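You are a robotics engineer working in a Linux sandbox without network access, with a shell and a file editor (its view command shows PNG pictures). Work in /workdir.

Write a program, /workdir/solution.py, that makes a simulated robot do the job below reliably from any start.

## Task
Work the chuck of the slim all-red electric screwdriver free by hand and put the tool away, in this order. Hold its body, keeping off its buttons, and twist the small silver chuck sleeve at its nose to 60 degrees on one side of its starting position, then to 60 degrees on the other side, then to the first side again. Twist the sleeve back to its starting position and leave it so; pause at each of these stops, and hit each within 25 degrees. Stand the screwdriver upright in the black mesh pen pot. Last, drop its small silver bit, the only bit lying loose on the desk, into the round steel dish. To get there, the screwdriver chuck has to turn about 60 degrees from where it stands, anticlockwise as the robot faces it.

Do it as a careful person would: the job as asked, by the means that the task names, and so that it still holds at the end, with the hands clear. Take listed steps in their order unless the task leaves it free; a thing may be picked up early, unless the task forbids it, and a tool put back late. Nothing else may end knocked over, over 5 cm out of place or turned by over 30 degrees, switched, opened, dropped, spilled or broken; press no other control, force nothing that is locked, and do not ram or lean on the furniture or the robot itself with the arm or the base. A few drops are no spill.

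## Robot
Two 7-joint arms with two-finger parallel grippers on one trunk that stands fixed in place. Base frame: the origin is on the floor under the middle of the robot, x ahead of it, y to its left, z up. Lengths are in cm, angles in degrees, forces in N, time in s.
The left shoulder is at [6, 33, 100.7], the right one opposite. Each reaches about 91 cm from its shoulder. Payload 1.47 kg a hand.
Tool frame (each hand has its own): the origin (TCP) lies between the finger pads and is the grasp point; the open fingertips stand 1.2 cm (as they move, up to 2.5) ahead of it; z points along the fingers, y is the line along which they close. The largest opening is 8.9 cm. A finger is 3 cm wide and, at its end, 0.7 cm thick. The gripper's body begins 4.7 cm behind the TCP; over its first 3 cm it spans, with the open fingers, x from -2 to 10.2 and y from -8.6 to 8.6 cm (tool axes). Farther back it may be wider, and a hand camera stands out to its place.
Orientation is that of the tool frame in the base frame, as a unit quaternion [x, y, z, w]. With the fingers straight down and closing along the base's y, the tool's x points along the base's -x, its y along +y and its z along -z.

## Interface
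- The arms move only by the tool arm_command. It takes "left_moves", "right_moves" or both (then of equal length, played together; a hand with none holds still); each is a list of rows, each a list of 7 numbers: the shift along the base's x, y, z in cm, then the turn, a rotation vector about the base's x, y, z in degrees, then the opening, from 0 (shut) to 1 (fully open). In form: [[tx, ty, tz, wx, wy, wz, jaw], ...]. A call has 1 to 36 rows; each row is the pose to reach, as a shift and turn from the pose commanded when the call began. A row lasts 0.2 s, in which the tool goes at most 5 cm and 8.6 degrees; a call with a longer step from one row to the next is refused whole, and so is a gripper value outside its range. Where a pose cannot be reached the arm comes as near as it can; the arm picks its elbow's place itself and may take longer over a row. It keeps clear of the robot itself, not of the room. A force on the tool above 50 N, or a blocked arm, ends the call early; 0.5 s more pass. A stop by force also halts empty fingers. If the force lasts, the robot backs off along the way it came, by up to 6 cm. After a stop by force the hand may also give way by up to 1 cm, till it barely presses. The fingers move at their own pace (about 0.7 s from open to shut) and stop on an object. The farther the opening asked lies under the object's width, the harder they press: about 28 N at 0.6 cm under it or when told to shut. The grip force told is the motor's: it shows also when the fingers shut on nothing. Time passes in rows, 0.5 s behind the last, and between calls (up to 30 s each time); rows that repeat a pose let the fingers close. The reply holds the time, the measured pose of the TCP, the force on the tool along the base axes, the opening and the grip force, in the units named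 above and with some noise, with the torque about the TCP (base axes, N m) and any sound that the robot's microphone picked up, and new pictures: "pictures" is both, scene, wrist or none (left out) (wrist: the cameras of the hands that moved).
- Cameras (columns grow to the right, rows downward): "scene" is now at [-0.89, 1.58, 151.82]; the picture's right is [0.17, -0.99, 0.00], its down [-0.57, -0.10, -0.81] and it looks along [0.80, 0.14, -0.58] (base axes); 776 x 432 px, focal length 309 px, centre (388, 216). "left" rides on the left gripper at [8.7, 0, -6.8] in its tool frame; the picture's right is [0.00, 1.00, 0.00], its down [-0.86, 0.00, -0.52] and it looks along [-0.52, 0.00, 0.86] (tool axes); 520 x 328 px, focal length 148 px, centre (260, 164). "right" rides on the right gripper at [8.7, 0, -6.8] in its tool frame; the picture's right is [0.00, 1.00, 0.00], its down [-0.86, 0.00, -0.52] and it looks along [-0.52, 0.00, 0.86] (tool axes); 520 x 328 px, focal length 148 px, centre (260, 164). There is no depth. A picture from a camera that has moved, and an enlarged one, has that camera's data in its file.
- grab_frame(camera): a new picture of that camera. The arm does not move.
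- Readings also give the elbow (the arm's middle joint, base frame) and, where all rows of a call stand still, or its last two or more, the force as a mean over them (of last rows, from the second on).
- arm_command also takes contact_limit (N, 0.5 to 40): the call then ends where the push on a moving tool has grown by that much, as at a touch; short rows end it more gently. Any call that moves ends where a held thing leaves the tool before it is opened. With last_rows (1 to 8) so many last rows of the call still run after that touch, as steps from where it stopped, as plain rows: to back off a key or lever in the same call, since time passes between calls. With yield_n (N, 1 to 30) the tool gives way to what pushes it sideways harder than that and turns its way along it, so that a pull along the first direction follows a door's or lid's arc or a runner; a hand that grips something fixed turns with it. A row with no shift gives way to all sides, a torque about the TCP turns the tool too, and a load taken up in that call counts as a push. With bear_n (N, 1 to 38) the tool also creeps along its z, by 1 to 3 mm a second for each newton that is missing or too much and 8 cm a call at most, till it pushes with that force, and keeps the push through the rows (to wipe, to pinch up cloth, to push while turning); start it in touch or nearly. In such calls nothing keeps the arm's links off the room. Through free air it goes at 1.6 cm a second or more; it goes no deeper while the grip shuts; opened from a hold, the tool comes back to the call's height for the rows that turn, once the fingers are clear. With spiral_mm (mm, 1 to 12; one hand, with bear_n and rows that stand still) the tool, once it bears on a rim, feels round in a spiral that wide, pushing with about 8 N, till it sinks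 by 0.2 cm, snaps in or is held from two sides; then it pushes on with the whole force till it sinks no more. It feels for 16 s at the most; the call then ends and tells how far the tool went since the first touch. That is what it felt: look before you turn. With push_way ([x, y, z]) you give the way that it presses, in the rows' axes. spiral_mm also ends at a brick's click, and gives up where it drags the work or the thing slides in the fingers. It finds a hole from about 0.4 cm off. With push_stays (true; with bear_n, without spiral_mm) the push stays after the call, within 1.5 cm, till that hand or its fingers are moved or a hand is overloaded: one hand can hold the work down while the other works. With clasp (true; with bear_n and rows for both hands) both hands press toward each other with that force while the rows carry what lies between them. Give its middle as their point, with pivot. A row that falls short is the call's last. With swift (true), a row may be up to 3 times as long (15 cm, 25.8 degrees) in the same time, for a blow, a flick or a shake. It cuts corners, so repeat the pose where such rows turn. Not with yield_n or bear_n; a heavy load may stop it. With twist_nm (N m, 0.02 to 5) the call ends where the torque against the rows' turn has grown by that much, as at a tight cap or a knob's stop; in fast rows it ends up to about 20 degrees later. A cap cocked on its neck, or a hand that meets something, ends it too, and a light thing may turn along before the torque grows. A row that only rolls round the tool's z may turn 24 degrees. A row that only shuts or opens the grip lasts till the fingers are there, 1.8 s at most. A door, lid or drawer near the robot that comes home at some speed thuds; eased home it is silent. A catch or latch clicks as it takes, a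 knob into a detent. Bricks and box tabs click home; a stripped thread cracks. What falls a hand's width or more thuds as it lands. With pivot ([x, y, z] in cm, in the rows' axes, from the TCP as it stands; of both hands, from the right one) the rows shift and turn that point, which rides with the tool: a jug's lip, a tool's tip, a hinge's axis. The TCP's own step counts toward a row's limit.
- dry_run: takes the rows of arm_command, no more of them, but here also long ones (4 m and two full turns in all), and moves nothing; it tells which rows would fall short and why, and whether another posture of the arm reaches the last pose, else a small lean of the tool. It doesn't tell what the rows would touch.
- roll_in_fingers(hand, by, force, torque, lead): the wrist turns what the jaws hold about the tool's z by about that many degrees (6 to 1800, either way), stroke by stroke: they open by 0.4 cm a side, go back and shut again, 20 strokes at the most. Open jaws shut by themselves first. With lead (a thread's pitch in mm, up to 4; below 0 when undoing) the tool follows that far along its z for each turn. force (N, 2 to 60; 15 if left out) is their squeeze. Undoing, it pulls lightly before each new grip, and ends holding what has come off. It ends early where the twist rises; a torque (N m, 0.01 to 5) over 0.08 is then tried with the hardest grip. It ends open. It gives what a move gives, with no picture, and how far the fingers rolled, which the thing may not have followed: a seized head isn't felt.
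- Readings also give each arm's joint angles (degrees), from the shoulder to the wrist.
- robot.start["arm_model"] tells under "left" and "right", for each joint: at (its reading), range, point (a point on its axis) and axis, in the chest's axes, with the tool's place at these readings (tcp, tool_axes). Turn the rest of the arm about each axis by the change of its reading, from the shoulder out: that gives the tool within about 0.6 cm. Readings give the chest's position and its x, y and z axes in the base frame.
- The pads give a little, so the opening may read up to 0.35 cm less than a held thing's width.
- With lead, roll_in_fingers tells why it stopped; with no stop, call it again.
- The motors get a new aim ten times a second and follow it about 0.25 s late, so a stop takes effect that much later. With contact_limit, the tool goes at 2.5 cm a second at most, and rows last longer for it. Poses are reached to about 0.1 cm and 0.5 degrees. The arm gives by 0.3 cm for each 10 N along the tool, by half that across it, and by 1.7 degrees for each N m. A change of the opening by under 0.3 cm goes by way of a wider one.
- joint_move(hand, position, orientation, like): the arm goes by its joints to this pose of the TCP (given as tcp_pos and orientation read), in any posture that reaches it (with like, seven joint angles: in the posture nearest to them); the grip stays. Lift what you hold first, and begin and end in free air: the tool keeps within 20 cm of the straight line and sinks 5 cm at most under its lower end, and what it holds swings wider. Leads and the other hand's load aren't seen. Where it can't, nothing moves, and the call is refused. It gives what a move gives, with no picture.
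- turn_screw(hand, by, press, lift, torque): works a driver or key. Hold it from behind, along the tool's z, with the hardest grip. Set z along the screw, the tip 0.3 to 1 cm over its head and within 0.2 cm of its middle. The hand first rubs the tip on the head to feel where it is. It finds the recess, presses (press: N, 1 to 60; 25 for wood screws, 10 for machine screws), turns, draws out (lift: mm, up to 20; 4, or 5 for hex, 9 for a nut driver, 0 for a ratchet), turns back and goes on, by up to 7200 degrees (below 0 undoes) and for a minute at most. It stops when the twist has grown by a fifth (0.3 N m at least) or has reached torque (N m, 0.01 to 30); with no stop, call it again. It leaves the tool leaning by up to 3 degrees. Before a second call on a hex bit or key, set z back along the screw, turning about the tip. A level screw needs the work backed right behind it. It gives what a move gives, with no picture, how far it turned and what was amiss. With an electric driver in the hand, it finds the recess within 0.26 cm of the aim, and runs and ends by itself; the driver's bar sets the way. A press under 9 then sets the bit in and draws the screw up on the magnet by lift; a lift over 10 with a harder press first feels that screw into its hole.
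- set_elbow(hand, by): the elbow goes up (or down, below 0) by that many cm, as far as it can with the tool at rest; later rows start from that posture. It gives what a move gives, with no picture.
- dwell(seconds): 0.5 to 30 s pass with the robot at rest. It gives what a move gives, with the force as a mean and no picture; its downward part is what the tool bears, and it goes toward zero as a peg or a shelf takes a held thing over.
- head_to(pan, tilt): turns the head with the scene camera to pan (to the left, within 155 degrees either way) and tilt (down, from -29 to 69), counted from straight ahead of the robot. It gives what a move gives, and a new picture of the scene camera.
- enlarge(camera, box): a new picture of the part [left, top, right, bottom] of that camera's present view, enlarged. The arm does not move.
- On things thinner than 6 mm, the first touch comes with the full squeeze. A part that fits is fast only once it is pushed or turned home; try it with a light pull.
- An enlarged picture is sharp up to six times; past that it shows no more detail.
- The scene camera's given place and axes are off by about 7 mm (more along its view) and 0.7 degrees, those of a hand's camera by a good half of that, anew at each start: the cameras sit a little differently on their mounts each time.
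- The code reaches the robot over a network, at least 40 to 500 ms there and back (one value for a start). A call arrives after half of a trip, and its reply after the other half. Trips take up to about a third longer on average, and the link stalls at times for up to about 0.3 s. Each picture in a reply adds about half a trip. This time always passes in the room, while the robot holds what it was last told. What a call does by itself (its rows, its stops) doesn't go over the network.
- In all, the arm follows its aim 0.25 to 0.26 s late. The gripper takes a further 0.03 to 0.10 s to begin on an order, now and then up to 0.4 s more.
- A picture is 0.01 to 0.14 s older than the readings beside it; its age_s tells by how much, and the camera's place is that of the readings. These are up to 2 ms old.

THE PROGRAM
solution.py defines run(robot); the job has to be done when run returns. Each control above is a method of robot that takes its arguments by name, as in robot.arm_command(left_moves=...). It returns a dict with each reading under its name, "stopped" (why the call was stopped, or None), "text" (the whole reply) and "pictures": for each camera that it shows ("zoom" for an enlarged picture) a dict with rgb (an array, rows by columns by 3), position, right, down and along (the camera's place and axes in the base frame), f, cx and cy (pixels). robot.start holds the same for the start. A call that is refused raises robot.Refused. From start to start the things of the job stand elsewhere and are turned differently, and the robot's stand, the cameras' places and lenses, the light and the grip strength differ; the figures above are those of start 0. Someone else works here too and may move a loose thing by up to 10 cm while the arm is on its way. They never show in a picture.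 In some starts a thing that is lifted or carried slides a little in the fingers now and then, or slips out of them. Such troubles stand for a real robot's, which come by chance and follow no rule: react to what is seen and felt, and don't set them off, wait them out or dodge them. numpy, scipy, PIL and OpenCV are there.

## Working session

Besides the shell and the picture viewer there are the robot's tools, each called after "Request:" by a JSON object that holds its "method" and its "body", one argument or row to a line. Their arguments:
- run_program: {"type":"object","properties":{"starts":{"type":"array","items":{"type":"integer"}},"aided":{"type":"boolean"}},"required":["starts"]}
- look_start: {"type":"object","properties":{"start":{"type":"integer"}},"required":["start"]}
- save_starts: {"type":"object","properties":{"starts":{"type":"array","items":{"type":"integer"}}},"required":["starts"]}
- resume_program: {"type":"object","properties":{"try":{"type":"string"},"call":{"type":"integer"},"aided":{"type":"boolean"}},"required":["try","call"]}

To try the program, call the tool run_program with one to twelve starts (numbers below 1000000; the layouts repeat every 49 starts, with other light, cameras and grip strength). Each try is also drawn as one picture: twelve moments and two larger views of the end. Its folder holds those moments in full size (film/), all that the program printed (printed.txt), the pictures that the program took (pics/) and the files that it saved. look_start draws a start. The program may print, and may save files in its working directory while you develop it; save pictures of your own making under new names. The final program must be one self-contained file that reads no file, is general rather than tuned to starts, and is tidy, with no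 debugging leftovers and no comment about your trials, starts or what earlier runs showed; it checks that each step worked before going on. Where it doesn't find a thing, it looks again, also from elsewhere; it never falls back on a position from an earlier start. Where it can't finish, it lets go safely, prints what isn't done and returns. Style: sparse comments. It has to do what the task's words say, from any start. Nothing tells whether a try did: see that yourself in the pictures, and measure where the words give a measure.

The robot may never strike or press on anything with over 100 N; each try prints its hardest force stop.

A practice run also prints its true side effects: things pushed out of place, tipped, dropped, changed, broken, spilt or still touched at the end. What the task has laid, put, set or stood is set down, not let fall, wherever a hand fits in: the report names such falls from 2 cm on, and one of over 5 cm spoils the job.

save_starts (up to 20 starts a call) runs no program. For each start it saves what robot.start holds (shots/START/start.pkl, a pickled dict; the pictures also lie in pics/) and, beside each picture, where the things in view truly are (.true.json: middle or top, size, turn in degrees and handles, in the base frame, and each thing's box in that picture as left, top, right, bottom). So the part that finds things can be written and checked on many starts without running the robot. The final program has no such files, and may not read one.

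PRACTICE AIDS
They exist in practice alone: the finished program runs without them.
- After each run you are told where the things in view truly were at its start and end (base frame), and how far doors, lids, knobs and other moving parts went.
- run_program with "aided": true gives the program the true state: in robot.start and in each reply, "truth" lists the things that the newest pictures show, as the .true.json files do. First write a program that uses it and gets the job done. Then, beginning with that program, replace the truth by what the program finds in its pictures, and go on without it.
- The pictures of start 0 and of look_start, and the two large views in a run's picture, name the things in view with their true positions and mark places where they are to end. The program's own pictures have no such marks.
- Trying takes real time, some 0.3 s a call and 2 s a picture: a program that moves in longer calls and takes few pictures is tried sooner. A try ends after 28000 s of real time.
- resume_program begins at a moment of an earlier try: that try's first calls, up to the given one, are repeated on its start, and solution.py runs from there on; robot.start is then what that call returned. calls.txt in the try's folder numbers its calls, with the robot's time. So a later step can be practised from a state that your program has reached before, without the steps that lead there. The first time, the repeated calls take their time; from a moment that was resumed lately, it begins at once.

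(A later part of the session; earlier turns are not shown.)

```bash
cd /workdir; cat > probe_twist.py <<'EOF'
import numpy as np
from scipy.spatial.transform import Rotation
def run(robot):
    r = robot.dwell(seconds=0.5)
    tw = "left" if r["left_width"] < r["right_width"] else "right"
    ho = "left" if tw == "right" else "right"
    R0 = Rotation.from_quat(r[tw + "_orientation"])
    axis = -R0.as_matrix()[:, 2]
    def show(r):
        seen = {}
        for cam in (tw, "scene"):
            for thing in robot.grab_frame(camera=cam).get("truth", []):
                if "screwdriver" in thing["name"] and "now" in thing:
                    a = thing["axis"]
                    if "button" in thing["name"]: seen["body"] = round(float(np.degrees(np.arctan2(a[1], a[0]))), 1)
                    else: seen["chuck"] = thing["now"]; seen["at"] = thing["pivot"]
        ang = (Rotation.from_quat(r[tw + "_orientation"]) * R0.inv()).as_rotvec(degrees=True) @ axis
        print(round(ang, 1), seen, "w", r[ho + "_width"], r[tw + "_width"], "g", r[ho + "_gripper_force"], r[tw + "_gripper_force"], "F", r[tw + "_force"], "tcp", r[tw + "_tcp_pos"])
    show(r)
    for by in (20, 20, 20, -30, -30, -30, -30, 40, 40, 40, -60):
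        n = int(abs(by) / 6) + 1
        show(robot.arm_command(**{tw + "_moves": [[0.0] * 3 + (axis * by * (i + 1) / n).tolist() + [0.0] for i in range(n)]}))
EOF
cp probe_twist.py solution.py
```

```text
(no output)
```

Request:
{"method": "resume_program", "body": {
  "try": "036_start130",
  "call": 108,
  "aided": true
}}

```text
start 130: the program ran to its end; ended at 148 s after 36 calls; force stops 0; side effects: screwdriver is still touched; chuck is still touched; picture: runs/056_start130/film.png
truly, at the start (base frame, cm): red electric screwdriver middle [60.1, 11.5, 75.9], turned -169.0 degrees; pen pot top [60.7, -18.2, 75.4], turned -56.0 degrees; dish top [49.4, 44.8, 76.4], turned 33.0 degrees; steel parts dish middle [49.4, 44.8, 77.1], turned 33.0 degrees; pen pot middle [60.7, -18.2, 79.9], turned -56.0 degrees; drive adapter cable middle [70.7, 38.3, 75.5]; keyboard alt key middle [76.6, 41.4, 77.1], slid to -0.0 (shut 0.0, open 0.3); keyboard space key middle [76.5, 34.3, 77.1], slid to -0.0 (shut 0.0, open 0.3); keyboard shift key middle [78.5, 45.2, 77.2], slid to -0.0 (shut 0.0, open 0.3)
truly, at the end (base frame, cm): red electric screwdriver middle [55.0, 5.0, 84.3], turned 144.0 degrees; screwdriver chuck middle [54.9, 5.1, 93.0], turned to -15.4 degrees (shut 0.0, open 360.0); pen pot top [60.7, -18.2, 75.4], turned -56.0 degrees; fitted cross bit middle [51.6, 15.0, 75.2], turned -90.0 degrees; dish top [49.4, 44.8, 76.4], turned 33.0 degrees; pen pot middle [60.7, -18.2, 79.9], turned -56.0 degrees; black adapter plug middle [74.5, -10.6, 75.4], turned -160.0 degrees; keyboard right arrow key middle [76.4, 17.8, 77.1], slid to -0.0 (shut 0.0, open 0.3); black wireless mouse middle [79.9, 8.2, 77.2], turned -86.0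 degrees; keyboard down arrow key middle [76.4, 19.7, 77.1], slid to -0.0 (shut 0.0, open 0.3); small pocket drive middle [79.3, 14.3, 76.0], turned -77.0 degrees; keyboard page down key middle [78.3, 17.8, 77.2], slid to -0.0 (shut 0.0, open 0.3); mouse menu button middle [82.5, 7.2, 78.7], slid to -0.0 (shut 0.0, open 0.1); keyboard left arrow key middle [76.4, 21.6, 77.1], slid to -0.0 (shut 0.0, open 0.3); mouse main button middle [82.4, 9.6, 78.7], slid to -0.0 (shut 0.0, open 0.1); mouse wheel middle [82.7, 8.4, 78.3], turned to 0.0 degrees (shut 0.0, open 360.0)
truly, parts that move: keyboard alt key slides from 0 (shut) to 3 (open) mm: -0 at the start, -0 to -0 on the way, -0 at the end; keyboard space key slides from 0 (shut) to 3 (open) mm: -0 at the start, -0 to -0 on the way, -0 at the end; keyboard shift key slides from 0 (shut) to 3 (open) mm: -0 at the start, -0 to -0 on the way, -0 at the end; screwdriver chuck turns from 0 (shut) to 360 (open) degrees: -0 at the start, -68.7 to 56.7 on the way, -15.4 at the end; keyboard right arrow key slides from 0 (shut) to 3 (open) mm: -0 at the start, -0 to -0 on the way, -0 at the end; keyboard down arrow key slides from 0 (shut) to 3 (open) mm: -0 at the start, -0 to -0 on the way, -0 at the end; keyboard page down key slides from 0 (shut) to 3 (open) mm: -0 at the start, -0 to -0 on the way, -0 at the end; mouse menu button slides from 0 (shut) to 1 (open) mm: -0 at the start, -0 to -0 on the way, -0 at the end
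0.0 {'chuck': -0.1, 'at': [54.9, 5.1, 93.4]} w 1.98 0.79 g 27.9 27.6 F [-1.1, -0.3, -0.1] tcp [54.95, 5.18, 95.3]
19.9 {'chuck': 18.9, 'at': [54.9, 5.1, 93.4]} w 1.98 0.79 g 28.3 28.1 F [-1.1, -1.0, 0.7] tcp [54.93, 5.17, 95.29]
40.0 {'chuck': 38.1, 'at': [55.0, 5.1, 93.4]} w 1.98 0.79 g 27.8 27.7 F [-0.7, -0.9, -0.3] tcp [54.95, 5.17, 95.28]
60.1 {'chuck': 56.6, 'at': [55.0, 5.2, 93.4]} w 1.98 0.79 g 28.3 27.8 F [0.3, -2.3, 0.5] tcp [54.94, 5.22, 95.28]
30.0 {'chuck': 25.8, 'at': [54.9, 5.1, 93.5]} w 1.98 0.79 g 27.8 27.3 F [-0.3, -1.1, -0.2] tcp [54.95, 5.19, 95.31]
-0.4 {'chuck': -5.7, 'at': [55.0, 5.1, 93.5]} w 1.98 0.79 g 28.1 28.1 F [-1.0, -0.6, 0.1] tcp [55.0, 5.18, 95.31]
-30.1 {'chuck': -37.0, 'at': [54.9, 5.1, 93.4]} w 1.98 0.79 g 28.1 28.2 F [0.5, -1.5, -0.8] tcp [55.0, 5.23, 95.31]
-60.3 {'chuck': -68.7, 'at': [54.9, 5.1, 93.5], 'body': 166.1} w 1.98 0.79 g 27.8 27.7 F [1.9, -0.4, -0.1] tcp [54.95, 5.2, 95.33]
-20.0 {'chuck': -32.9, 'at': [54.9, 5.1, 93.4]} w 1.98 0.75 g 27.5 28.5 F [1.3, -2.1, 0.6] tcp [54.96, 5.22, 95.32]
19.9 {'chuck': 5.9, 'at': [55.0, 5.1, 93.4]} w 1.98 0.75 g 27.7 27.5 F [1.2, -0.3, -0.2] tcp [54.96, 5.22, 95.3]
60.0 {'chuck': 45.4, 'at': [55.0, 5.1, 93.4]} w 1.98 0.75 g 27.5 27.8 F [-0.4, -1.2, -0.1] tcp [54.93, 5.17, 95.28]
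-0.2 {'chuck': -15.4, 'at': [54.9, 5.1, 93.5]} w 1.98 0.75 g 28.0 27.4 F [2.1, -0.7, -0.5] tcp [54.95, 5.17, 95.3]
```

```bash
cd /workdir; cp final_v1.py solution.py
```

```text
(no output)
```

```bash
cd /workdir; grep -ho "hold w=[0-9.]*" runs/0[123]*/log.txt 2>/dev/null | sort | uniq -c; grep -c . runs/033*/log.txt | head -3; grep -n "def tip_length" -A6 solution.py; grep -n "def grip" -A16 solution.py; grep -n "def settle" -A22 solution.py; sed -n 560,900p src/d_job.py
```

```text
      7 hold w=1.77
     46 hold w=1.78
     53 hold w=1.79
     85 hold w=1.80
     71 hold w=1.81
     50 hold w=1.82
     23 hold w=1.83
      8 hold w=1.84
      2 hold w=1.86
      4 hold w=1.91
      1 hold w=1.92
      4 hold w=1.94
      7 hold w=2.00
      4 hold w=2.02
      2 hold w=2.03
runs/033_start12/log.txt:56
runs/033_start29/log.txt:44
runs/033_start34/log.txt:51
171:def tip_length(width):
172-    """How far the fingertips stand ahead of the TCP at an opening."""
173-    return np.interp(width, [0, 0.8, 1.8, 2.7, 3.6, 5.3, 8.9], [2.45, 2.5, 2.5, 2.48, 2.42, 2.22, 1.2])
174-
175-
176-def hand_balls(width):
177-    tip, half = tip_length(width), width / 2
668:    def grip(self, hand, width):
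669-        self.jaw[hand] = min(width / FULL_OPENING, 1.0)
670-        self.call("arm_command", **{hand + "_moves": [[0.0] * 6 + [self.jaw[hand]]] * 2})
671-        return self.width(hand)
672-
673-    def line(self, hand, pos, rot=None, step=2.5, swing=6.0, touch=None):
674-        """Moves the tool straight; True if it was stopped on the way."""
675-        while True:
676-            here, facing = self.pose(hand)
677-            move = np.append(pos - here, np.zeros(3) if rot is None else turn_between(facing, rot))
678-            count = int(max(np.linalg.norm(move[:3]) / step, np.linalg.norm(move[3:]) / swing)) + 1
679-            rows = [(move * (i + 1) / count).tolist() + [self.jaw[hand]] for i in range(min(count, 36))]
680-            guard = {} if touch is None else {"contact_limit": touch}
681-            if self.call("arm_command", **{hand + "_moves": rows}, **guard)["stopped"]:
682-                return True
683-            if count <= 36 or np.linalg.norm(self.pose(hand)[0] - here) < 1:
684-                return False
694:    def settle(self, hand, pos, rot, within=0.1, **how):
695-        """A straight move whose small miss is taken out afterwards."""
696-        for _ in range(3):
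697-            if self.line(hand, pos, rot, **how):
698-                return True
699-            here, facing = self.pose(hand)
700-            if np.linalg.norm(here - pos) < within and np.linalg.norm(turn_between(facing, rot)) < 8 * within:
701-                break
702-        return False
703-
704-    def balls(self, hand):
705-        centres, radii, kinds = self.arms[hand].balls(self.joints(hand), self.width(hand), self.held[hand])
706-        return centres[0], radii, kinds
707-
708-    def clearance(self, hand, q, width=None, held=None, skip=(), other=True, low=1.5):
709-        """Least free space around the arm in each posture; fingers and load may come to low over the desk."""
710-        centres, radii, kinds = self.arms[hand].balls(q, width or self.width(hand), held or self.held[hand])
711-        small, moving = kinds <= HELD, kinds <= LINK
712-        gaps = [centres[..., 2] - radii - self.desk + np.where(small, 1.5 - low, -2.0)]
713-        for name, (foot, radius, height) in self.obstacles.items():
714-            counted = moving & ~small if name in skip else moving
715-            gaps.append(pillar_gap(centres[:, counted], foot, radius, height) - radii[counted])
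716-        gaps.append(pillar_gap(centres[:, moving], np.array([-3.0, 0, 0]), 5, 165) - radii[moving])
            pos = pot + (POT_FLOOR + BODY_END) * UP + 1.2 * flat(rot[:, 2]) - rot @ held.middle
            self.line(hand, pos + (POT_HEIGHT + 0.7) * UP, rot, step=1.5)
            self.check_hold()
            before, pot = pot, self.see_vessel("pot", hand, pot, 3)
            if pot is None:
                raise Setback("the pot is no longer under the hand")
            if np.linalg.norm(pot - before) < 0.8 and held is self.held[hand]:
                break
        self.feel_down(hand, pos, rot)
        self.note("lowered", self.pose(hand)[0] - pos, self.force(hand))
        if self.pose(hand)[0][2] > pos[2] + 1.2:
            self.line(hand, pos + (POT_HEIGHT + 4) * UP, rot, step=1.0)
            raise Setback("the screwdriver met something on its way into the pot")
        self.grip(hand, 2.6)
        self.holder, self.held[hand] = None, None
        self.nudge(hand, 2 * UP - 7 * rot[:, 2], step=0.8)
        self.last_seen, self.was_upright = pot, True
        self.expect_in_pot()
        self.park(hand)
        if not self.stands_in_pot():
            raise Setback("the screwdriver doesn't stand in the pot")

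    def expect_in_pot(self):
        self.obstacles["screwdriver"] = (self.obstacles["pot"][0], 7.0, POT_FLOOR + BODY_END + CHUCK_END)

    def stands_in_pot(self):
        """Whether red shows inside the pot from straight above."""
        for shift in (0, 2, -2):
            self.expect_in_pot()
            hand = self.hover_either(self.obstacles["pot"][0] + [shift, 0, 0], 34)
            if hand:
                pot = self.see_vessel("pot", hand, self.obstacles["pot"][0], 11, pot_top_score)
                found = pot is not None and shows_in_pot(self.look(hand, pot + 9 * circle(8)), pot)
                self.note("in pot", hand, pot, found)
                self.park(hand)
                if found:
                    return True
            self.check_vessels()
        del self.obstacles["screwdriver"]
        return False

    def work_screwdriver(self):
        if self.holder is None and self.was_upright:
            if not self.stops and self.stands_in_pot():
                return
            self.pick_standing()
        for _ in range(3):
            if self.holder is None:
                self.pick_driver()
            if self.hold_will_do():
                break
            self.lay_down()
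        else:
            raise Setback("there is no hold on the screwdriver that reaches the pot")
        if self.stops:
            self.twist_chuck()
        self.stand_in_pot()

    # The bit

    def see_bit(self, camera, reaches=(16, 70)):
        """The bit lying on the desk, as its middle and direction, or None."""
        near = self.last_seen if self.bit_place is None else self.bit_place
        by_bare_desk = ndimage.distance_transform_edt(self.room < 2) * self.grid.step < 7
        for reach in reaches[self.bit_place is None:]:
            grid = Grid.around(near, reach, 0.1 if reach < 30 else 0.16)
            view = self.look(camera, near + 1.2 * reach * circle(8) if reach < 30 else None)
            points = grid.points(self.desk)
            allowed = self.grid.lookup(by_bare_desk.astype(np.float32), points) > 0.5
            for foot, radius, height in (self.obstacles[name] for name in VESSELS):
                for share in np.linspace(0, 1, 4):
                    passing = points + share * height / (view.pos[2] - self.desk) * (view.pos - points)
                    allowed &= np.linalg.norm((passing - foot)[..., :2], axis=-1) > radius - 1.7 + share
            for score, point, _ in find_bits(view, grid, self.desk, allowed, 6):
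                found = score > 0.06 and measure_bit(self.look(camera, point + 5 * circle(8)), point, self.desk, 1.5)
                if found:
                    self.bit_place = found[0]
                    return found
        return None

    def dish_poses(self):
        """Poses with the fingers down, over the dish's floor."""
        dish = self.obstacles["dish"][0]
        spots = np.vstack([dish, dish + 2.0 * flat(-dish)]) + (DISH_HEIGHT + 5.5) * UP
        return [(spot, frame(-UP, heading(a))) for spot in spots for a in range(0, 360, 30)]

    def go_over_bit(self, point, way):
        """Brings a hand over the bit that reaches the dish as well; which one."""
        rots = np.array([frame(-UP, sign * np.cross(UP, way)) for sign in (1, -1)])
        pos = np.tile([*point[:2], self.desk + tip_length(BIT_OPENING)], (2, 1))
        behind_dish = lack(np.linalg.norm((pos + 5 * rots[:, :, 0] - self.obstacles["dish"][0])[:, :2], axis=1), 10)
        plans = []
        for hand, arm in self.arms.items():
            index, low = arm.postures(pos, rots)
            if len(low):
                high, good = arm.solve(pos[index] + 10 * UP, rots[index], low)
                room = self.clearance(hand, low, BIT_OPENING, other=False, low=-1.5)
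                to_dish = len(arm.postures(*zip(*self.dish_poses()))[1])
                cost = self.effort(hand, low) + 2 * lack(room, 1.5) + behind_dish[index] + (0 if to_dish else 20)
                plans += [(c, hand, q) for c, q in zip(cost[good], high[good])]
        for _, hand, q in cheapest(plans):
            self.park(OTHER[hand])
            if self.travel(hand, q):
                return hand
        raise Impasse("the bit is out of reach")

    def pick_bit(self):
        self.check_vessels()
        bit = self.search("bit", self.see_bit, self.last_seen if self.bit_place is None else self.bit_place)
        for _ in range(5):
            hand = self.go_over_bit(*bit)
            self.grip(hand, FULL_OPENING)
            before, bit = bit, self.see_bit(hand, (14,))
            if bit is None:
                break
            self.check_vessels(hand)
            as_planned = np.linalg.norm(bit[0] - before[0]) < 4 and abs(bit[1] @ before[1]) > 0.9
            if as_planned and self.close_on_bit(hand, *bit):
                return
        raise Setback("the bit could not be taken")

    def close_on_bit(self, hand, point, way):
        """Takes the bit by its two ends; it is too low for a firm hold on its sides."""
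        across = np.cross(UP, way)
        rot = frame(-UP, across * np.sign(across @ self.pose(hand)[1][:, 0]))
        tips = np.array([*point[:2], self.desk + tip_length(BIT_OPENING)])
        self.grip(hand, BIT_OPENING)
        aside = self.way_past_dish(tips, rot)
        self.note("aside", aside)
        self.line(hand, tips + aside + 9 * UP, rot)
        touched = self.settle(hand, tips + aside + 0.8 * UP, rot, within=0.15, step=0.5, touch=4)
        if aside.any() and not touched:
            touched = self.settle(hand, tips + 0.8 * UP, rot, within=0.15, step=0.25, touch=15)
        touched = touched or self.line(hand, tips - 0.8 * UP, rot, step=0.15, touch=3)
        if touched and self.pose(hand)[0][2] < tips[2] + 0.3:
            self.nudge(hand, 0.06 * UP)
            self.grip(hand, BIT_LENGTH - BIT_SQUEEZE)
            self.note("bit shut", self.pose(hand)[0] - tips, self.width(hand), self.force(hand))
            if self.holds_bit(hand):
                self.bit_hand = hand
                self.nudge(hand, 7 * UP, step=1.5)
                self.check_bit()
                return True
            self.grip(hand, BIT_OPENING)
        self.nudge(hand, 9 * UP)
        return False

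    def way_past_dish(self, pos, rot):
        """How far aside the hand has to come down to miss the dish's rim; from there it eases the dish off the bit."""
        dish, balls = self.obstacles["dish"], hand_balls(BIT_OPENING)
        shifts = np.outer(np.arange(0, 7, 0.5), flat(pos - dish[0]))
        gaps = (pillar_gap(pos + shifts[:, None] + balls[:, :3] @ rot.T, *dish) - balls[:, 3]).min(1)
        return shifts[np.argmax(np.minimum(gaps, 0.2))]

    def holds_bit(self, hand):
        return abs(self.width(hand) - BIT_LENGTH) < 0.3

    def check_bit(self):
        if not self.holds_bit(self.bit_hand):
            raise Setback("the bit slipped out")

    def lower_bit(self, level):
        """Sets the held bit down on a level under the hand."""
        hand = self.bit_hand
        floor = np.array([*self.pose(hand)[0][:2], level + tip_length(BIT_LENGTH)])
        self.feel_down(hand, floor)
        self.note("dish touch", self.pose(hand)[0] - floor, self.width(hand))
        self.check_bit()
        if self.pose(hand)[0][2] > floor[2] + 0.7:
            self.nudge(hand, 6 * UP)
            raise Setback("the bit met something on its way down")
        self.nudge(hand, 0.1 * UP)
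        self.grip(hand, BIT_OPENING)
        self.bit_hand, self.bit_moved = None, True
        self.nudge(hand, 8 * UP, step=1.5)

    def shows_in_dish(self, hand):
        dish = self.obstacles["dish"][0] + DISH_FLOOR * UP
        view = self.look(hand, dish + DISH_RADIUS * circle(12))
        return measure_bit(view, dish, dish[2], DISH_RADIUS - 1.8, on_steel=True) is not None

    def bit_in_dish(self):
        """Looks into the dish from two heights."""
        for height in (21, 27):
            dish = self.obstacles["dish"][0]
            hand = self.hover_either(dish, height)
            if hand:
                self.grip(hand, FULL_OPENING)
                found = self.see_vessel("dish", hand, dish, 13) is not None and self.shows_in_dish(hand)
                self.park(hand)
                if found:
                    return True
        return False

    def stow_bit(self):
        if self.bit_hand is None:
            if self.bit_moved:
                self.face(self.bit_place)
                if not self.see_bit("scene") and self.bit_in_dish():
                    return
            self.pick_bit()
        hand = self.bit_hand
        for _ in range(4):
            if self.reach(hand, self.dish_poses(), costs=np.repeat([0, 2], 12)) is None:
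                raise Setback("the dish is out of reach")
            dish = self.see_vessel("dish", hand, self.obstacles["dish"][0], 13)
            self.check_bit()
            if dish is None:
                self.find_vessel("dish")
            elif np.linalg.norm((dish - self.pose(hand)[0])[:2]) < 2.7:
                break
        else:
            raise Setback("the dish doesn't show under the hand")
        self.lower_bit(self.desk + DISH_FLOOR)
        if not self.shows_in_dish(hand):
            raise Setback("the bit doesn't show in the dish")
        self.park(hand)

    # Setbacks

    def recover(self):
        """Notes what has been lost and draws the empty hands back from the work."""
        self.wait(1.0)
        self.doubts += 1
        if self.holder and self.width(self.holder) < 1.2:
            lost = self.carried()
            self.last_seen, self.was_upright = np.append(lost.middle[:2], self.desk), lost.nose[2] > 0.6
            self.held[self.holder], self.holder = None, None
        if self.bit_hand and not self.holds_bit(self.bit_hand):
            self.bit_place = np.array([*self.pose(self.bit_hand)[0][:2], self.desk])
            self.bit_hand, self.bit_moved = None, True
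        empty = [hand for hand in HANDS if hand not in (self.holder, self.bit_hand)]
        for hand in empty:
            if self.width(hand) < 3:
                self.grip(hand, GRASP_OPENING)
        for hand in empty:
            self.draw_back(hand)

    def let_go(self):
        """Sets down what is still held."""
        if self.holder:
            self.lay_down()
        if self.bit_hand:
            spots = self.free_spots()
            spots = spots[self.room_at(spots) > 4]
            spots = spots[np.argsort(np.linalg.norm(spots - self.pose(self.bit_hand)[0], axis=1))[:6]]
            poses = [(spot + 9 * UP, frame(-UP, heading(a))) for spot in spots for a in range(0, 360, 90)]
            self.reach(self.bit_hand, poses)
            self.lower_bit(self.desk)
        for hand in HANDS:
            self.park(hand)

    def attempt(self, step, tries):
        troubles, self.unrest = [], 0
        while len(troubles) < tries:
            try:
                if troubles:
                    self.recover()
                step()
                return True
            except Exception as trouble:
                print(f"Setback: {trouble}.")
                self.note("SETBACK", trouble if isinstance(trouble, Setback) else "Error " + traceback.format_exc()[-600:], [(h, round(self.width(h), 2), self.pose(h)[0]) for h in HANDS])
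                self.unrest = min(troubles.count(str(trouble)), 3)
                troubles.append(str(trouble))
                if isinstance(trouble, Impasse) and self.unrest > 1:
                    break
        return False

    def carry_out(self):
        steps = ((self.prepare, 2), (self.survey, 2), (self.work_screwdriver, 15), (self.stow_bit, 10))
        if all(self.attempt(*step) for step in steps):
            print("The chuck is worked free, the screwdriver stands in the pot and the bit lies in the dish.")
            return
        self.attempt(self.recover, 1)
        self.attempt(self.let_go, 3)
        left = ["twist the chuck"] * bool(self.stops)
        left += ["stand the screwdriver in the pot"] * ("screwdriver" not in self.obstacles)
        print("Not done: " + ", ".join(left + ["drop the bit into the dish"]) + ".")


def run(robot):
    Job(robot).carry_out()
```

```bash
cd /workdir; cmp solution.py runs/036_start131/solution.py && echo "final in place"
```

```text
final in place
```

Request:
{"method": "run_program", "body": {
  "starts": [134,135,136,137,138,139,140,141]
}}

```text
start 134: the program ran to its end; ended at 353 s after 222 calls; force stops 0; side effects: none; picture: runs/057_start134/film.png
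truly, at the start (base frame, cm): red electric screwdriver middle [66.7, -0.3, 75.9], turned 171.0 degrees; pen pot top [71.9, -20.3, 75.4], turned 21.0 degrees; dish top [64.0, 31.2, 76.4], turned -2.0 degrees; pen pot middle [71.9, -20.3, 79.9], turned 21.0 degrees; steel parts dish middle [64.0, 31.2, 77.1], turned -2.0 degrees
truly, at the end (base frame, cm): red electric screwdriver middle [72.8, -20.8, 83.6], turned -100.0 degrees; pen pot top [71.9, -20.3, 75.4], turned 21.0 degrees; fitted cross bit middle [63.8, 31.1, 76.6], turned -63.0 degrees; dish top [64.0, 31.2, 76.4], turned -2.0 degrees
truly, parts that move: screwdriver chuck turns from 0 (shut) to 360 (open) degrees: 0 at the start, -60.1 to 59.6 on the way, -0.5 at the end; screwdriver tighten button slides from 0 (shut) to 1 (open) mm: -0 at the start, -0 to -0 on the way, -0 at the end; screwdriver loosen button slides from 0 (shut) to 1 (open) mm: -0 at the start, -0 to -0 on the way, -0 at the end; keyboard down arrow key slides from 0 (shut) to 3 (open) mm: -0 at the start, -0 to -0 on the way, -0 at the end; keyboard right arrow key slides from 0 (shut) to 3 (open) mm: -0 at the start, -0 to -0 on the way, -0 at the end; keyboard second shift key slides from 0 (shut) to 3 (open) mm: -0 at the start, -0 to -0 on the way, -0 at the end; mouse menu button slides from 0 (shut) to 1 (open) mm: -0 at the start, -0 to -0 on the way, -0 at the end; mouse wheel turns from 0 (shut) to 360 (open) degrees: 0 at the start, 0 to 0 on the way, 0 at the end
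Setback: the screwdriver slipped out.
The chuck is worked free, the screwdriver stands in the pot and the bit lies in the dish.

start 135: the program ran to its end; ended at 187 s after 161 calls; force stops 0; side effects: none; picture: runs/057_start135/film.png
truly, at the start (base frame, cm): red electric screwdriver middle [54.8, 3.7, 75.9], turned -109.0 degrees; pen pot top [72.6, -9.4, 75.4], turned -139.0 degrees; dish top [59.0, 28.0, 76.4], turned -153.0 degrees; steel parts dish middle [59.0, 28.0, 77.1], turned -153.0 degrees; pen pot middle [72.6, -9.4, 79.9], turned -139.0 degrees
truly, at the end (base frame, cm): red electric screwdriver middle [73.5, -8.6, 83.6], turned 28.0 degrees; screwdriver chuck middle [73.5, -8.6, 92.3], turned to 0.1 degrees (shut 0.0, open 360.0); pen pot top [72.6, -9.4, 75.4], turned -139.0 degrees; fitted cross bit middle [59.2, 27.8, 76.6], turned -61.0 degrees; dish top [59.0, 28.0, 76.4], turned -153.0 degrees
truly, parts that move: screwdriver chuck turns from 0 (shut) to 360 (open) degrees: 0 at the start, -60.4 to 60.3 on the way, 0.1 at the end; screwdriver loosen button slides from 0 (shut) to 1 (open) mm: -0 at the start, -0 to -0 on the way, -0 at the end; screwdriver tighten button slides from 0 (shut) to 1 (open) mm: -0 at the start, -0 to -0 on the way, -0 at the end; keyboard second shift key slides from 0 (shut) to 3 (open) mm: -0 at the start, -0 to -0 on the way, -0 at the end; mouse main button slides from 0 (shut) to 1 (open) mm: -0 at the start, -0 to -0 on the way, -0 at the end; keyboard enter key slides from 0 (shut) to 3 (open) mm: -0 at the start, -0 to -0 on the way, -0 at the end; mouse menu button slides from 0 (shut) to 1 (open) mm: -0 at the start, -0 to -0 on the way, -0 at the end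; keyboard right arrow key slides from 0 (shut) to 3 (open) mm: -0 at the start, -0 to -0 on the way, -0 at the end
The chuck is worked free, the screwdriver stands in the pot and the bit lies in the dish.

start 136: the program ran to its end; ended at 176 s after 147 calls; force stops 0; side effects: none; picture: runs/057_start136/film.png
truly, at the start (base frame, cm): red electric screwdriver middle [58.0, -9.7, 75.9], turned 176.0 degrees; pen pot top [53.4, -25.1, 75.4], turned 147.0 degrees; dish top [59.6, 44.4, 76.4], turned -91.0 degrees; pen pot middle [53.4, -25.1, 79.9], turned 147.0 degrees; steel parts dish middle [59.6, 44.4, 77.1], turned -91.0 degrees
truly, at the end (base frame, cm): red electric screwdriver middle [53.8, -25.8, 83.6], turned 130.0 degrees; pen pot top [53.4, -25.0, 75.4], turned 146.0 degrees; fitted cross bit middle [59.8, 45.2, 76.6], turned -61.0 degrees; dish top [59.6, 44.4, 76.4], turned -91.0 degrees; steel parts dish middle [59.6, 44.4, 77.1], turned -91.0 degrees
truly, parts that move: screwdriver chuck turns from 0 (shut) to 360 (open) degrees: 0 at the start, -60.5 to 59.6 on the way, -0.7 at the end; screwdriver tighten button slides from 0 (shut) to 1 (open) mm: -0 at the start, -0 to -0 on the way, -0 at the end; screwdriver loosen button slides from 0 (shut) to 1 (open) mm: -0 at the start, -0 to -0 on the way, -0 at the end; keyboard second shift key slides from 0 (shut) to 3 (open) mm: -0 at the start, -0 to -0 on the way, -0 at the end; mouse menu button slides from 0 (shut) to 1 (open) mm: -0 at the start, -0 to -0 on the way, -0 at the end; mouse main button slides from 0 (shut) to 1 (open) mm: -0 at the start, -0 to -0 on the way, -0 at the end; keyboard right arrow key slides from 0 (shut) to 3 (open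) mm: -0 at the start, -0 to -0 on the way, -0 at the end; keyboard down arrow key slides from 0 (shut) to 3 (open) mm: -0 at the start, -0 to -0 on the way, -0 at the end
The chuck is worked free, the screwdriver stands in the pot and the bit lies in the dish.

start 137: the program ran to its end; ended at 251 s after 175 calls; force stops 0; side effects: none; picture: runs/057_start137/film.png
truly, at the start (base frame, cm): red electric screwdriver middle [63.9, 9.4, 75.9], turned -162.0 degrees; pen pot top [59.3, -8.5, 75.4], turned -57.0 degrees; dish top [53.9, 42.9, 76.4], turned -68.0 degrees; pen pot middle [59.3, -8.5, 79.9], turned -57.0 degrees; steel parts dish middle [53.9, 42.9, 77.1], turned -68.0 degrees; black adapter plug middle [79.5, -5.6, 75.4], turned -160.0 degrees; marker pen middle [77.5, -21.0, 75.9], turned -84.0 degrees
truly, at the end (base frame, cm): red electric screwdriver middle [60.3, -8.2, 83.6], turned -27.0 degrees; pen pot top [59.3, -8.5, 75.4], turned -57.0 degrees; fitted cross bit middle [53.8, 42.9, 76.6], turned 120.0 degrees; dish top [53.9, 42.9, 76.4], turned -68.0 degrees; steel parts dish middle [53.9, 42.9, 77.1], turned -68.0 degrees
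truly, parts that move: screwdriver chuck turns from 0 (shut) to 360 (open) degrees: 0 at the start, -59.8 to 60.1 on the way, -0 at the end; screwdriver tighten button slides from 0 (shut) to 1 (open) mm: -0 at the start, -0 to -0 on the way, -0 at the end; screwdriver loosen button slides from 0 (shut) to 1 (open) mm: -0 at the start, -0 to -0 on the way, -0 at the end; keyboard space key slides from 0 (shut) to 3 (open) mm: -0 at the start, -0 to -0 on the way, -0 at the end; mouse main button slides from 0 (shut) to 1 (open) mm: -0 at the start, -0 to -0 on the way, -0 at the end; mouse menu button slides from 0 (shut) to 1 (open) mm: -0 at the start, -0 to -0 on the way, -0 at the end; keyboard second shift key slides from 0 (shut) to 3 (open) mm: -0 at the start, -0 to -0 on the way, -0 at the end; keyboard enter key slides from 0 (shut) to 3 (open) mm: -0 at the start, -0 to -0 on the way, -0 at the end
The chuck is worked free, the screwdriver stands in the pot and the bit lies in the dish.

start 138: the program ran to its end; ended at 183 s after 147 calls; force stops 0; side effects: none; picture: runs/057_start138/film.png
truly, at the start (base frame, cm): red electric screwdriver middle [67.4, 13.9, 75.9], turned -116.0 degrees; pen pot top [62.7, -3.2, 75.4], turned 153.0 degrees; dish top [61.0, 51.3, 76.4], turned -74.0 degrees; pen pot middle [62.7, -3.2, 79.9], turned 153.0 degrees
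truly, at the end (base frame, cm): red electric screwdriver middle [62.3, -2.6, 83.6], turned -28.0 degrees; pen pot top [62.7, -3.3, 75.4], turned 152.0 degrees; fitted cross bit middle [60.5, 50.7, 76.6], turned -61.0 degrees; dish top [61.0, 51.3, 76.4], turned -74.0 degrees; steel parts dish middle [61.0, 51.3, 77.1], turned -74.0 degrees
truly, parts that move: screwdriver loosen button slides from 0 (shut) to 1 (open) mm: -0 at the start, -0 to -0 on the way, -0 at the end; screwdriver chuck turns from 0 (shut) to 360 (open) degrees: 0 at the start, -59.9 to 60.7 on the way, 0.4 at the end; screwdriver tighten button slides from 0 (shut) to 1 (open) mm: -0 at the start, -0 to -0 on the way, -0 at the end; keyboard space key slides from 0 (shut) to 3 (open) mm: -0 at the start, -0 to -0 on the way, -0 at the end; keyboard second alt key slides from 0 (shut) to 3 (open) mm: -0 at the start, -0 to -0 on the way, -0 at the end; keyboard fn key slides from 0 (shut) to 3 (open) mm: -0 at the start, -0 to -0 on the way, -0 at the end; keyboard second control key slides from 0 (shut) to 3 (open) mm: -0 at the start, -0 to -0 on the way, -0 at the end; keyboard left arrow key slides from 0 (shut) to 3 (open) mm: -0 at the start, -0 to -0 on the way, -0 at the end
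The chuck is worked free, the screwdriver stands in the pot and the bit lies in the dish.

start 139: the program ran to its end; ended at 202 s after 151 calls; force stops 0; side effects: none; picture: runs/057_start139/film.png
truly, at the start (base frame, cm): red electric screwdriver middle [57.4, -13.0, 75.9], turned -169.0 degrees; pen pot top [61.4, -22.8, 75.4], turned -84.0 degrees; dish top [57.7, 36.7, 76.4], turned 43.0 degrees; steel parts dish middle [57.7, 36.7, 77.1], turned 43.0 degrees; pen pot middle [61.4, -22.8, 79.9], turned -84.0 degrees
truly, at the end (base frame, cm): red electric screwdriver middle [62.4, -23.4, 83.6], turned -74.0 degrees; pen pot top [61.4, -22.8, 75.4], turned -84.0 degrees; fitted cross bit middle [57.7, 36.2, 76.6], turned -61.0 degrees; dish top [57.7, 36.7, 76.4], turned 43.0 degrees
truly, parts that move: screwdriver chuck turns from 0 (shut) to 360 (open) degrees: 0 at the start, -59.8 to 60.2 on the way, 0.7 at the end; screwdriver tighten button slides from 0 (shut) to 1 (open) mm: -0 at the start, -0 to -0 on the way, -0 at the end; screwdriver loosen button slides from 0 (shut) to 1 (open) mm: -0 at the start, -0 to -0 on the way, -0 at the end; keyboard right arrow key slides from 0 (shut) to 3 (open) mm: -0 at the start, -0 to -0 on the way, -0 at the end; keyboard page down key slides from 0 (shut) to 3 (open) mm: -0 at the start, -0 to -0 on the way, -0 at the end; keyboard down arrow key slides from 0 (shut) to 3 (open) mm: -0 at the start, -0 to -0 on the way, -0 at the end; keyboard left arrow key slides from 0 (shut) to 3 (open) mm: -0 at the start, -0 to -0 on the way, -0 at the end; keyboard second control key slides from 0 (shut) to 3 (open) mm: -0 at the start, -0 to -0 on the way, -0 at the end
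The chuck is worked free, the screwdriver stands in the pot and the bit lies in the dish.

start 140: the program ran to its end; ended at 222 s after 177 calls; force stops 0; side effects: none; picture: runs/057_start140/film.png
truly, at the start (base frame, cm): red electric screwdriver middle [58.4, 5.5, 75.9], turned -133.0 degrees; pen pot top [59.2, -10.6, 75.4], turned -14.0 degrees; dish top [54.2, 42.5, 76.4], turned 161.0 degrees; pen pot middle [59.2, -10.6, 79.9], turned -14.0 degrees; steel parts dish middle [54.2, 42.5, 77.1], turned 161.0 degrees
truly, at the end (base frame, cm): red electric screwdriver middle [59.4, -9.5, 83.6], turned 8.0 degrees; pen pot top [59.2, -10.6, 75.4], turned -14.0 degrees; fitted cross bit middle [54.1, 42.0, 76.6], turned 120.0 degrees; dish top [54.2, 42.5, 76.4], turned 161.0 degrees; steel parts dish middle [54.2, 42.5, 77.1], turned 161.0 degrees
truly, parts that move: screwdriver chuck turns from 0 (shut) to 360 (open) degrees: 0 at the start, -60.5 to 59.9 on the way, -0.1 at the end; keyboard space key slides from 0 (shut) to 3 (open) mm: -0 at the start, -0 to -0 on the way, -0 at the end; screwdriver loosen button slides from 0 (shut) to 1 (open) mm: -0 at the start, -0 to -0 on the way, -0 at the end; screwdriver tighten button slides from 0 (shut) to 1 (open) mm: -0 at the start, -0 to -0 on the way, -0 at the end; keyboard second shift key slides from 0 (shut) to 3 (open) mm: -0 at the start, -0 to -0 on the way, -0 at the end; keyboard shift key slides from 0 (shut) to 3 (open) mm: -0 at the start, -0 to -0 on the way, -0 at the end; keyboard enter key slides from 0 (shut) to 3 (open) mm: -0 at the start, -0 to -0 on the way, -0 at the end; keyboard backspace key slides from 0 (shut) to 3 (open) mm: -0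 at the start, -0 to -0 on the way, -0 at the end
The chuck is worked free, the screwdriver stands in the pot and the bit lies in the dish.

start 141: the program ran to its end; ended at 184 s after 149 calls; force stops 0; side effects: none; picture: runs/057_start141/film.png
truly, at the start (base frame, cm): red electric screwdriver middle [59.0, -10.9, 75.9], turned 146.0 degrees; pen pot top [59.5, -28.4, 75.4], turned 52.0 degrees; dish top [60.3, 48.0, 76.4], turned -135.0 degrees; pen pot middle [59.5, -28.4, 79.9], turned 52.0 degrees; steel parts dish middle [60.3, 48.0, 77.1], turned -135.0 degrees
truly, at the end (base frame, cm): red electric screwdriver middle [60.3, -28.8, 83.6], turned -94.0 degrees; pen pot top [59.5, -28.4, 75.4], turned 52.0 degrees; fitted cross bit middle [60.2, 47.7, 76.6], turned -61.0 degrees; dish top [60.3, 48.0, 76.4], turned -135.0 degrees; steel parts dish middle [60.3, 48.0, 77.1], turned -135.0 degrees
truly, parts that move: screwdriver chuck turns from 0 (shut) to 360 (open) degrees: 0 at the start, -59.4 to 60.6 on the way, 0.9 at the end; screwdriver loosen button slides from 0 (shut) to 1 (open) mm: -0 at the start, -0 to -0 on the way, -0 at the end; screwdriver tighten button slides from 0 (shut) to 1 (open) mm: -0 at the start, -0 to -0 on the way, -0 at the end; keyboard second shift key slides from 0 (shut) to 3 (open) mm: -0 at the start, -0 to -0 on the way, -0 at the end; keyboard enter key slides from 0 (shut) to 3 (open) mm: -0 at the start, -0 to -0 on the way, -0 at the end; mouse menu button slides from 0 (shut) to 1 (open) mm: -0 at the start, -0 to -0 on the way, -0 at the end; mouse wheel turns from 0 (shut) to 360 (open) degrees: 0 at the start, 0 to 0 on the way, 0 at the end; mouse main button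 slides from 0 (shut) to 1 (open) mm: -0 at the start, -0 to -0 on the way, -0 at the end
The chuck is worked free, the screwdriver stands in the pot and the bit lies in the dish.
```

Request:
{"method": "run_program", "body": {
  "starts": [142,143,144,145,146,147,148]
}}

```text
start 142: the program ran to its end; ended at 196 s after 161 calls; force stops 0; side effects: none; picture: runs/058_start142/film.png
truly, at the start (base frame, cm): red electric screwdriver middle [66.9, -5.7, 75.9], turned 115.0 degrees; pen pot top [58.8, -23.3, 75.4], turned 91.0 degrees; dish top [59.3, 43.6, 76.4], turned 67.0 degrees; pen pot middle [58.8, -23.3, 79.9], turned 91.0 degrees; steel parts dish middle [59.3, 43.6, 77.1], turned 67.0 degrees
truly, at the end (base frame, cm): red electric screwdriver middle [58.7, -24.1, 83.6], turned -165.0 degrees; fitted cross bit middle [59.1, 43.7, 76.6], turned -60.0 degrees; dish top [59.3, 43.6, 76.4], turned 67.0 degrees; steel parts dish middle [59.3, 43.6, 77.1], turned 67.0 degrees
truly, parts that move: screwdriver chuck turns from 0 (shut) to 360 (open) degrees: 0 at the start, -59.8 to 60.1 on the way, 0.4 at the end; mouse menu button slides from 0 (shut) to 1 (open) mm: -0 at the start, -0 to -0 on the way, -0 at the end; mouse main button slides from 0 (shut) to 1 (open) mm: -0 at the start, -0 to -0 on the way, -0 at the end; keyboard enter key slides from 0 (shut) to 3 (open) mm: -0 at the start, -0 to -0 on the way, -0 at the end; keyboard second shift key slides from 0 (shut) to 3 (open) mm: -0 at the start, -0 to -0 on the way, -0 at the end; keyboard backslash key slides from 0 (shut) to 3 (open) mm: -0 at the start, -0 to -0 on the way, -0 at the end; screwdriver loosen button slides from 0 (shut) to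 1 (open) mm: -0 at the start, -0 to -0 on the way, -0 at the end; screwdriver tighten button slides from 0 (shut) to 1 (open) mm: -0 at the start, -0 to -0 on the way, -0 at the end
The chuck is worked free, the screwdriver stands in the pot and the bit lies in the dish.

start 143: the program ran to its end; ended at 295 s after 188 calls; force stops 0; side effects: none; picture: runs/058_start143/film.png
truly, at the start (base frame, cm): red electric screwdriver middle [52.6, 0.5, 75.9], turned 102.0 degrees; pen pot top [54.9, -16.3, 75.4], turned 125.0 degrees; dish top [54.4, 28.6, 76.4], turned 54.0 degrees; pen pot middle [54.9, -16.3, 79.9], turned 125.0 degrees; steel parts dish middle [54.4, 28.6, 77.1], turned 54.0 degrees; black adapter plug middle [74.5, -15.6, 75.4], turned -160.0 degrees; drive adapter cable middle [70.7, 33.3, 75.5]
truly, at the end (base frame, cm): red electric screwdriver middle [55.3, -17.3, 83.6], turned -86.0 degrees; pen pot top [54.9, -16.3, 75.4], turned 125.0 degrees; fitted cross bit middle [54.4, 28.5, 76.6], turned -62.0 degrees; dish top [54.4, 28.6, 76.4], turned 54.0 degrees
truly, parts that move: screwdriver chuck turns from 0 (shut) to 360 (open) degrees: 0 at the start, -60 to 59.8 on the way, -0.3 at the end; keyboard space key slides from 0 (shut) to 3 (open) mm: -0 at the start, -0 to -0 on the way, -0 at the end; keyboard alt key slides from 0 (shut) to 3 (open) mm: -0 at the start, -0 to -0 on the way, -0 at the end; keyboard sys key slides from 0 (shut) to 3 (open) mm: -0 at the start, -0 to -0 on the way, -0 at the end; keyboard control key slides from 0 (shut) to 3 (open) mm: -0 at the start, -0 to -0 on the way, -0 at the end; keyboard second shift key slides from 0 (shut) to 3 (open) mm: -0 at the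 start, -0 to -0 on the way, -0 at the end; keyboard enter key slides from 0 (shut) to 3 (open) mm: -0 at the start, -0 to -0 on the way, -0 at the end; keyboard backspace key slides from 0 (shut) to 3 (open) mm: -0 at the start, -0 to -0 on the way, -0 at the end
Setback: the bit could not be taken.
The chuck is worked free, the screwdriver stands in the pot and the bit lies in the dish.

start 144: the program ran to its end; ended at 242 s after 172 calls; force stops 0; side effects: none; picture: runs/058_start144/film.png
truly, at the start (base frame, cm): red electric screwdriver middle [61.3, 9.6, 75.9], turned -149.0 degrees; pen pot top [64.1, -11.6, 75.4], turned -97.0 degrees; dish top [67.2, 47.1, 76.4], turned 102.0 degrees; steel parts dish middle [67.2, 47.1, 77.1], turned 102.0 degrees; pen pot middle [64.1, -11.6, 79.9], turned -97.0 degrees; drive adapter cable middle [80.7, 38.3, 75.5]
truly, at the end (base frame, cm): red electric screwdriver middle [64.7, -12.0, 83.6], turned 46.0 degrees; pen pot top [64.1, -11.6, 75.4], turned -97.0 degrees; fitted cross bit middle [67.0, 47.2, 76.6], turned -61.0 degrees; dish top [67.2, 47.1, 76.4], turned 102.0 degrees
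truly, parts that move: screwdriver chuck turns from 0 (shut) to 360 (open) degrees: 0 at the start, -60.7 to 59.3 on the way, -0.4 at the end; screwdriver loosen button slides from 0 (shut) to 1 (open) mm: -0 at the start, -0 to -0 on the way, -0 at the end; screwdriver tighten button slides from 0 (shut) to 1 (open) mm: -0 at the start, -0 to -0 on the way, -0 at the end; keyboard second shift key slides from 0 (shut) to 3 (open) mm: -0 at the start, -0 to -0 on the way, -0 at the end; keyboard enter key slides from 0 (shut) to 3 (open) mm: -0 at the start, -0 to -0 on the way, -0 at the end; keyboard space key slides from 0 (shut) to 3 (open) mm: -0 at the start, -0 to -0 on the way, -0 at the end; keyboard backspace key slides from 0 (shut) to 3 (open) mm: -0 at the start, -0 to -0 on the way, -0 at the end; keyboard right arrow key slides from 0 (shut) to 3 (open) mm: -0 at the start, -0 to -0 on the way, -0 at the end
Setback: the bit slipped out.
The chuck is worked free, the screwdriver stands in the pot and the bit lies in the dish.

start 145: the program ran to its end; ended at 214 s after 148 calls; force stops 0; side effects: none; picture: runs/058_start145/film.png
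truly, at the start (base frame, cm): red electric screwdriver middle [43.4, -52.7, 75.9], turned 101.0 degrees; dish top [58.7, -41.0, 76.4], turned -176.0 degrees; steel parts dish middle [58.7, -41.0, 77.1], turned -176.0 degrees; pen pot middle [26.0, -65.9, 79.9], turned -137.0 degrees
truly, at the end (base frame, cm): red electric screwdriver middle [24.8, -66.4, 83.6], turned -11.0 degrees; pen pot top [26.0, -65.9, 75.4], turned -137.0 degrees; fitted cross bit middle [58.7, -40.7, 76.6], turned -120.0 degrees; dish top [58.7, -41.0, 76.4], turned -176.0 degrees; pen pot middle [26.0, -65.9, 79.9], turned -137.0 degrees; steel parts dish middle [58.7, -41.0, 77.1], turned -176.0 degrees
truly, parts that move: keyboard right arrow key slides from 0 (shut) to 3 (open) mm: -0 at the start, -0 to -0 on the way, -0 at the end; keyboard down arrow key slides from 0 (shut) to 3 (open) mm: -0 at the start, -0 to -0 on the way, -0 at the end; keyboard left arrow key slides from 0 (shut) to 3 (open) mm: -0 at the start, -0 to -0 on the way, -0 at the end; screwdriver chuck turns from 0 (shut) to 360 (open) degrees: 0 at the start, -59.8 to 60.1 on the way, -0.2 at the end; screwdriver loosen button slides from 0 (shut) to 1 (open) mm: -0 at the start, -0 to -0 on the way, -0 at the end; screwdriver tighten button slides from 0 (shut) to 1 (open) mm: -0 at the start, -0 to -0 on the way, -0 at the end; mouse menu button slides from 0 (shut) to 1 (open) mm: -0 at the start, -0 to -0 on the way, -0 at the end; mouse main button slides from 0 (shut) to 1 (open) mm: -0 at the start, -0 to -0 on the way, -0 at the end
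The chuck is worked free, the screwdriver stands in the pot and the bit lies in the dish.

start 146: the program ran to its end; ended at 179 s after 152 calls; force stops 0; side effects: none; picture: runs/058_start146/film.png
truly, at the start (base frame, cm): red electric screwdriver middle [58.7, -4.0, 75.9], turned -109.0 degrees; pen pot top [66.5, -20.5, 75.4], turned -90.0 degrees; dish top [60.4, 39.7, 76.4], turned 96.0 degrees; steel parts dish middle [60.4, 39.7, 77.1], turned 96.0 degrees; pen pot middle [66.5, -20.5, 79.9], turned -90.0 degrees; drive adapter cable middle [80.7, 38.3, 75.5]
truly, at the end (base frame, cm): red electric screwdriver middle [67.1, -19.6, 83.6], turned 18.0 degrees; pen pot top [66.5, -20.5, 75.4], turned -90.0 degrees; fitted cross bit middle [60.6, 39.7, 76.6], turned -61.0 degrees; dish top [60.4, 39.7, 76.4], turned 96.0 degrees
truly, parts that move: screwdriver chuck turns from 0 (shut) to 360 (open) degrees: 0 at the start, -59.7 to 60.1 on the way, -0.2 at the end; screwdriver tighten button slides from 0 (shut) to 1 (open) mm: -0 at the start, -0 to -0 on the way, -0 at the end; screwdriver loosen button slides from 0 (shut) to 1 (open) mm: -0 at the start, -0 to -0 on the way, -0 at the end; mouse menu button slides from 0 (shut) to 1 (open) mm: -0 at the start, -0 to -0 on the way, -0 at the end; mouse main button slides from 0 (shut) to 1 (open) mm: -0 at the start, -0 to -0 on the way, -0 at the end; keyboard second shift key slides from 0 (shut) to 3 (open) mm: -0 at the start, -0 to -0 on the way, -0 at the end; keyboard right arrow key slides from 0 (shut) to 3 (open) mm: -0 at the start, -0 to -0 on the way, -0 at the end; mouse wheel turns from 0 (shut) to 360 (open) degrees: 0 at the start, 0 to 0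 on the way, 0 at the end
The chuck is worked free, the screwdriver stands in the pot and the bit lies in the dish.

start 147: the program ran to its end; ended at 223 s after 195 calls; force stops 0; side effects: none; picture: runs/058_start147/film.png
truly, at the start (base frame, cm): red electric screwdriver middle [66.1, 2.0, 75.9], turned -159.0 degrees; pen pot top [72.8, -17.4, 75.4], turned -84.0 degrees; dish top [67.5, 31.9, 76.4], turned -133.0 degrees; steel parts dish middle [67.5, 31.9, 77.1], turned -133.0 degrees
truly, at the end (base frame, cm): red electric screwdriver middle [73.5, -17.7, 83.6], turned -34.0 degrees; pen pot top [72.8, -17.4, 75.4], turned -84.0 degrees; fitted cross bit middle [67.5, 32.0, 76.6], turned -91.0 degrees; dish top [67.5, 31.9, 76.4], turned -132.0 degrees
truly, parts that move: screwdriver chuck turns from 0 (shut) to 360 (open) degrees: 0 at the start, -60.5 to 59.8 on the way, 0.2 at the end; screwdriver tighten button slides from 0 (shut) to 1 (open) mm: -0 at the start, -0 to -0 on the way, -0 at the end; screwdriver loosen button slides from 0 (shut) to 1 (open) mm: -0 at the start, -0 to -0 on the way, -0 at the end; keyboard enter key slides from 0 (shut) to 3 (open) mm: -0 at the start, -0 to -0 on the way, -0 at the end; keyboard space key slides from 0 (shut) to 3 (open) mm: -0 at the start, -0 to -0 on the way, -0 at the end; keyboard right arrow key slides from 0 (shut) to 3 (open) mm: -0 at the start, -0 to -0 on the way, -0 at the end; keyboard down arrow key slides from 0 (shut) to 3 (open) mm: -0 at the start, -0 to -0 on the way, -0 at the end; keyboard page down key slides from 0 (shut) to 3 (open) mm: -0 at the start, -0 to -0 on the way, -0 at the end
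The chuck is worked free, the screwdriver stands in the pot and the bit lies in the dish.

start 148: the program ran to its end; ended at 219 s after 176 calls; force stops 0; side effects: none; picture: runs/058_start148/film.png
truly, at the start (base frame, cm): red electric screwdriver middle [60.0, 4.8, 75.9], turned -126.0 degrees; pen pot top [59.0, -13.7, 75.4], turned 6.0 degrees; dish top [53.3, 40.7, 76.4], turned 57.0 degrees; pen pot middle [59.0, -13.7, 79.9], turned 6.0 degrees; steel parts dish middle [53.3, 40.7, 77.1], turned 57.0 degrees
truly, at the end (base frame, cm): red electric screwdriver middle [58.6, -12.8, 83.6], turned 103.0 degrees; pen pot top [59.0, -13.7, 75.4], turned 5.0 degrees; fitted cross bit middle [53.4, 41.0, 76.6], turned 119.0 degrees; dish top [53.3, 40.7, 76.4], turned 57.0 degrees; steel parts dish middle [53.3, 40.7, 77.1], turned 57.0 degrees
truly, parts that move: screwdriver chuck turns from 0 (shut) to 360 (open) degrees: 0 at the start, -60.6 to 59.8 on the way, -0.6 at the end; screwdriver loosen button slides from 0 (shut) to 1 (open) mm: -0 at the start, -0 to -0 on the way, -0 at the end; screwdriver tighten button slides from 0 (shut) to 1 (open) mm: -0 at the start, -0 to -0 on the way, -0 at the end; keyboard second shift key slides from 0 (shut) to 3 (open) mm: -0 at the start, -0 to -0 on the way, -0 at the end; keyboard enter key slides from 0 (shut) to 3 (open) mm: -0 at the start, -0 to -0 on the way, -0 at the end; keyboard backspace key slides from 0 (shut) to 3 (open) mm: -0 at the start, -0 to -0 on the way, -0 at the end; keyboard right arrow key slides from 0 (shut) to 3 (open) mm: -0 at the start, -0 to -0 on the way, -0 at the end; keyboard down arrow key slides from 0 (shut) to 3 (open) mm: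 -0 at the start, -0 to -0 on the way, -0 at the end
The chuck is worked free, the screwdriver stands in the pot and the bit lies in the dish.
```

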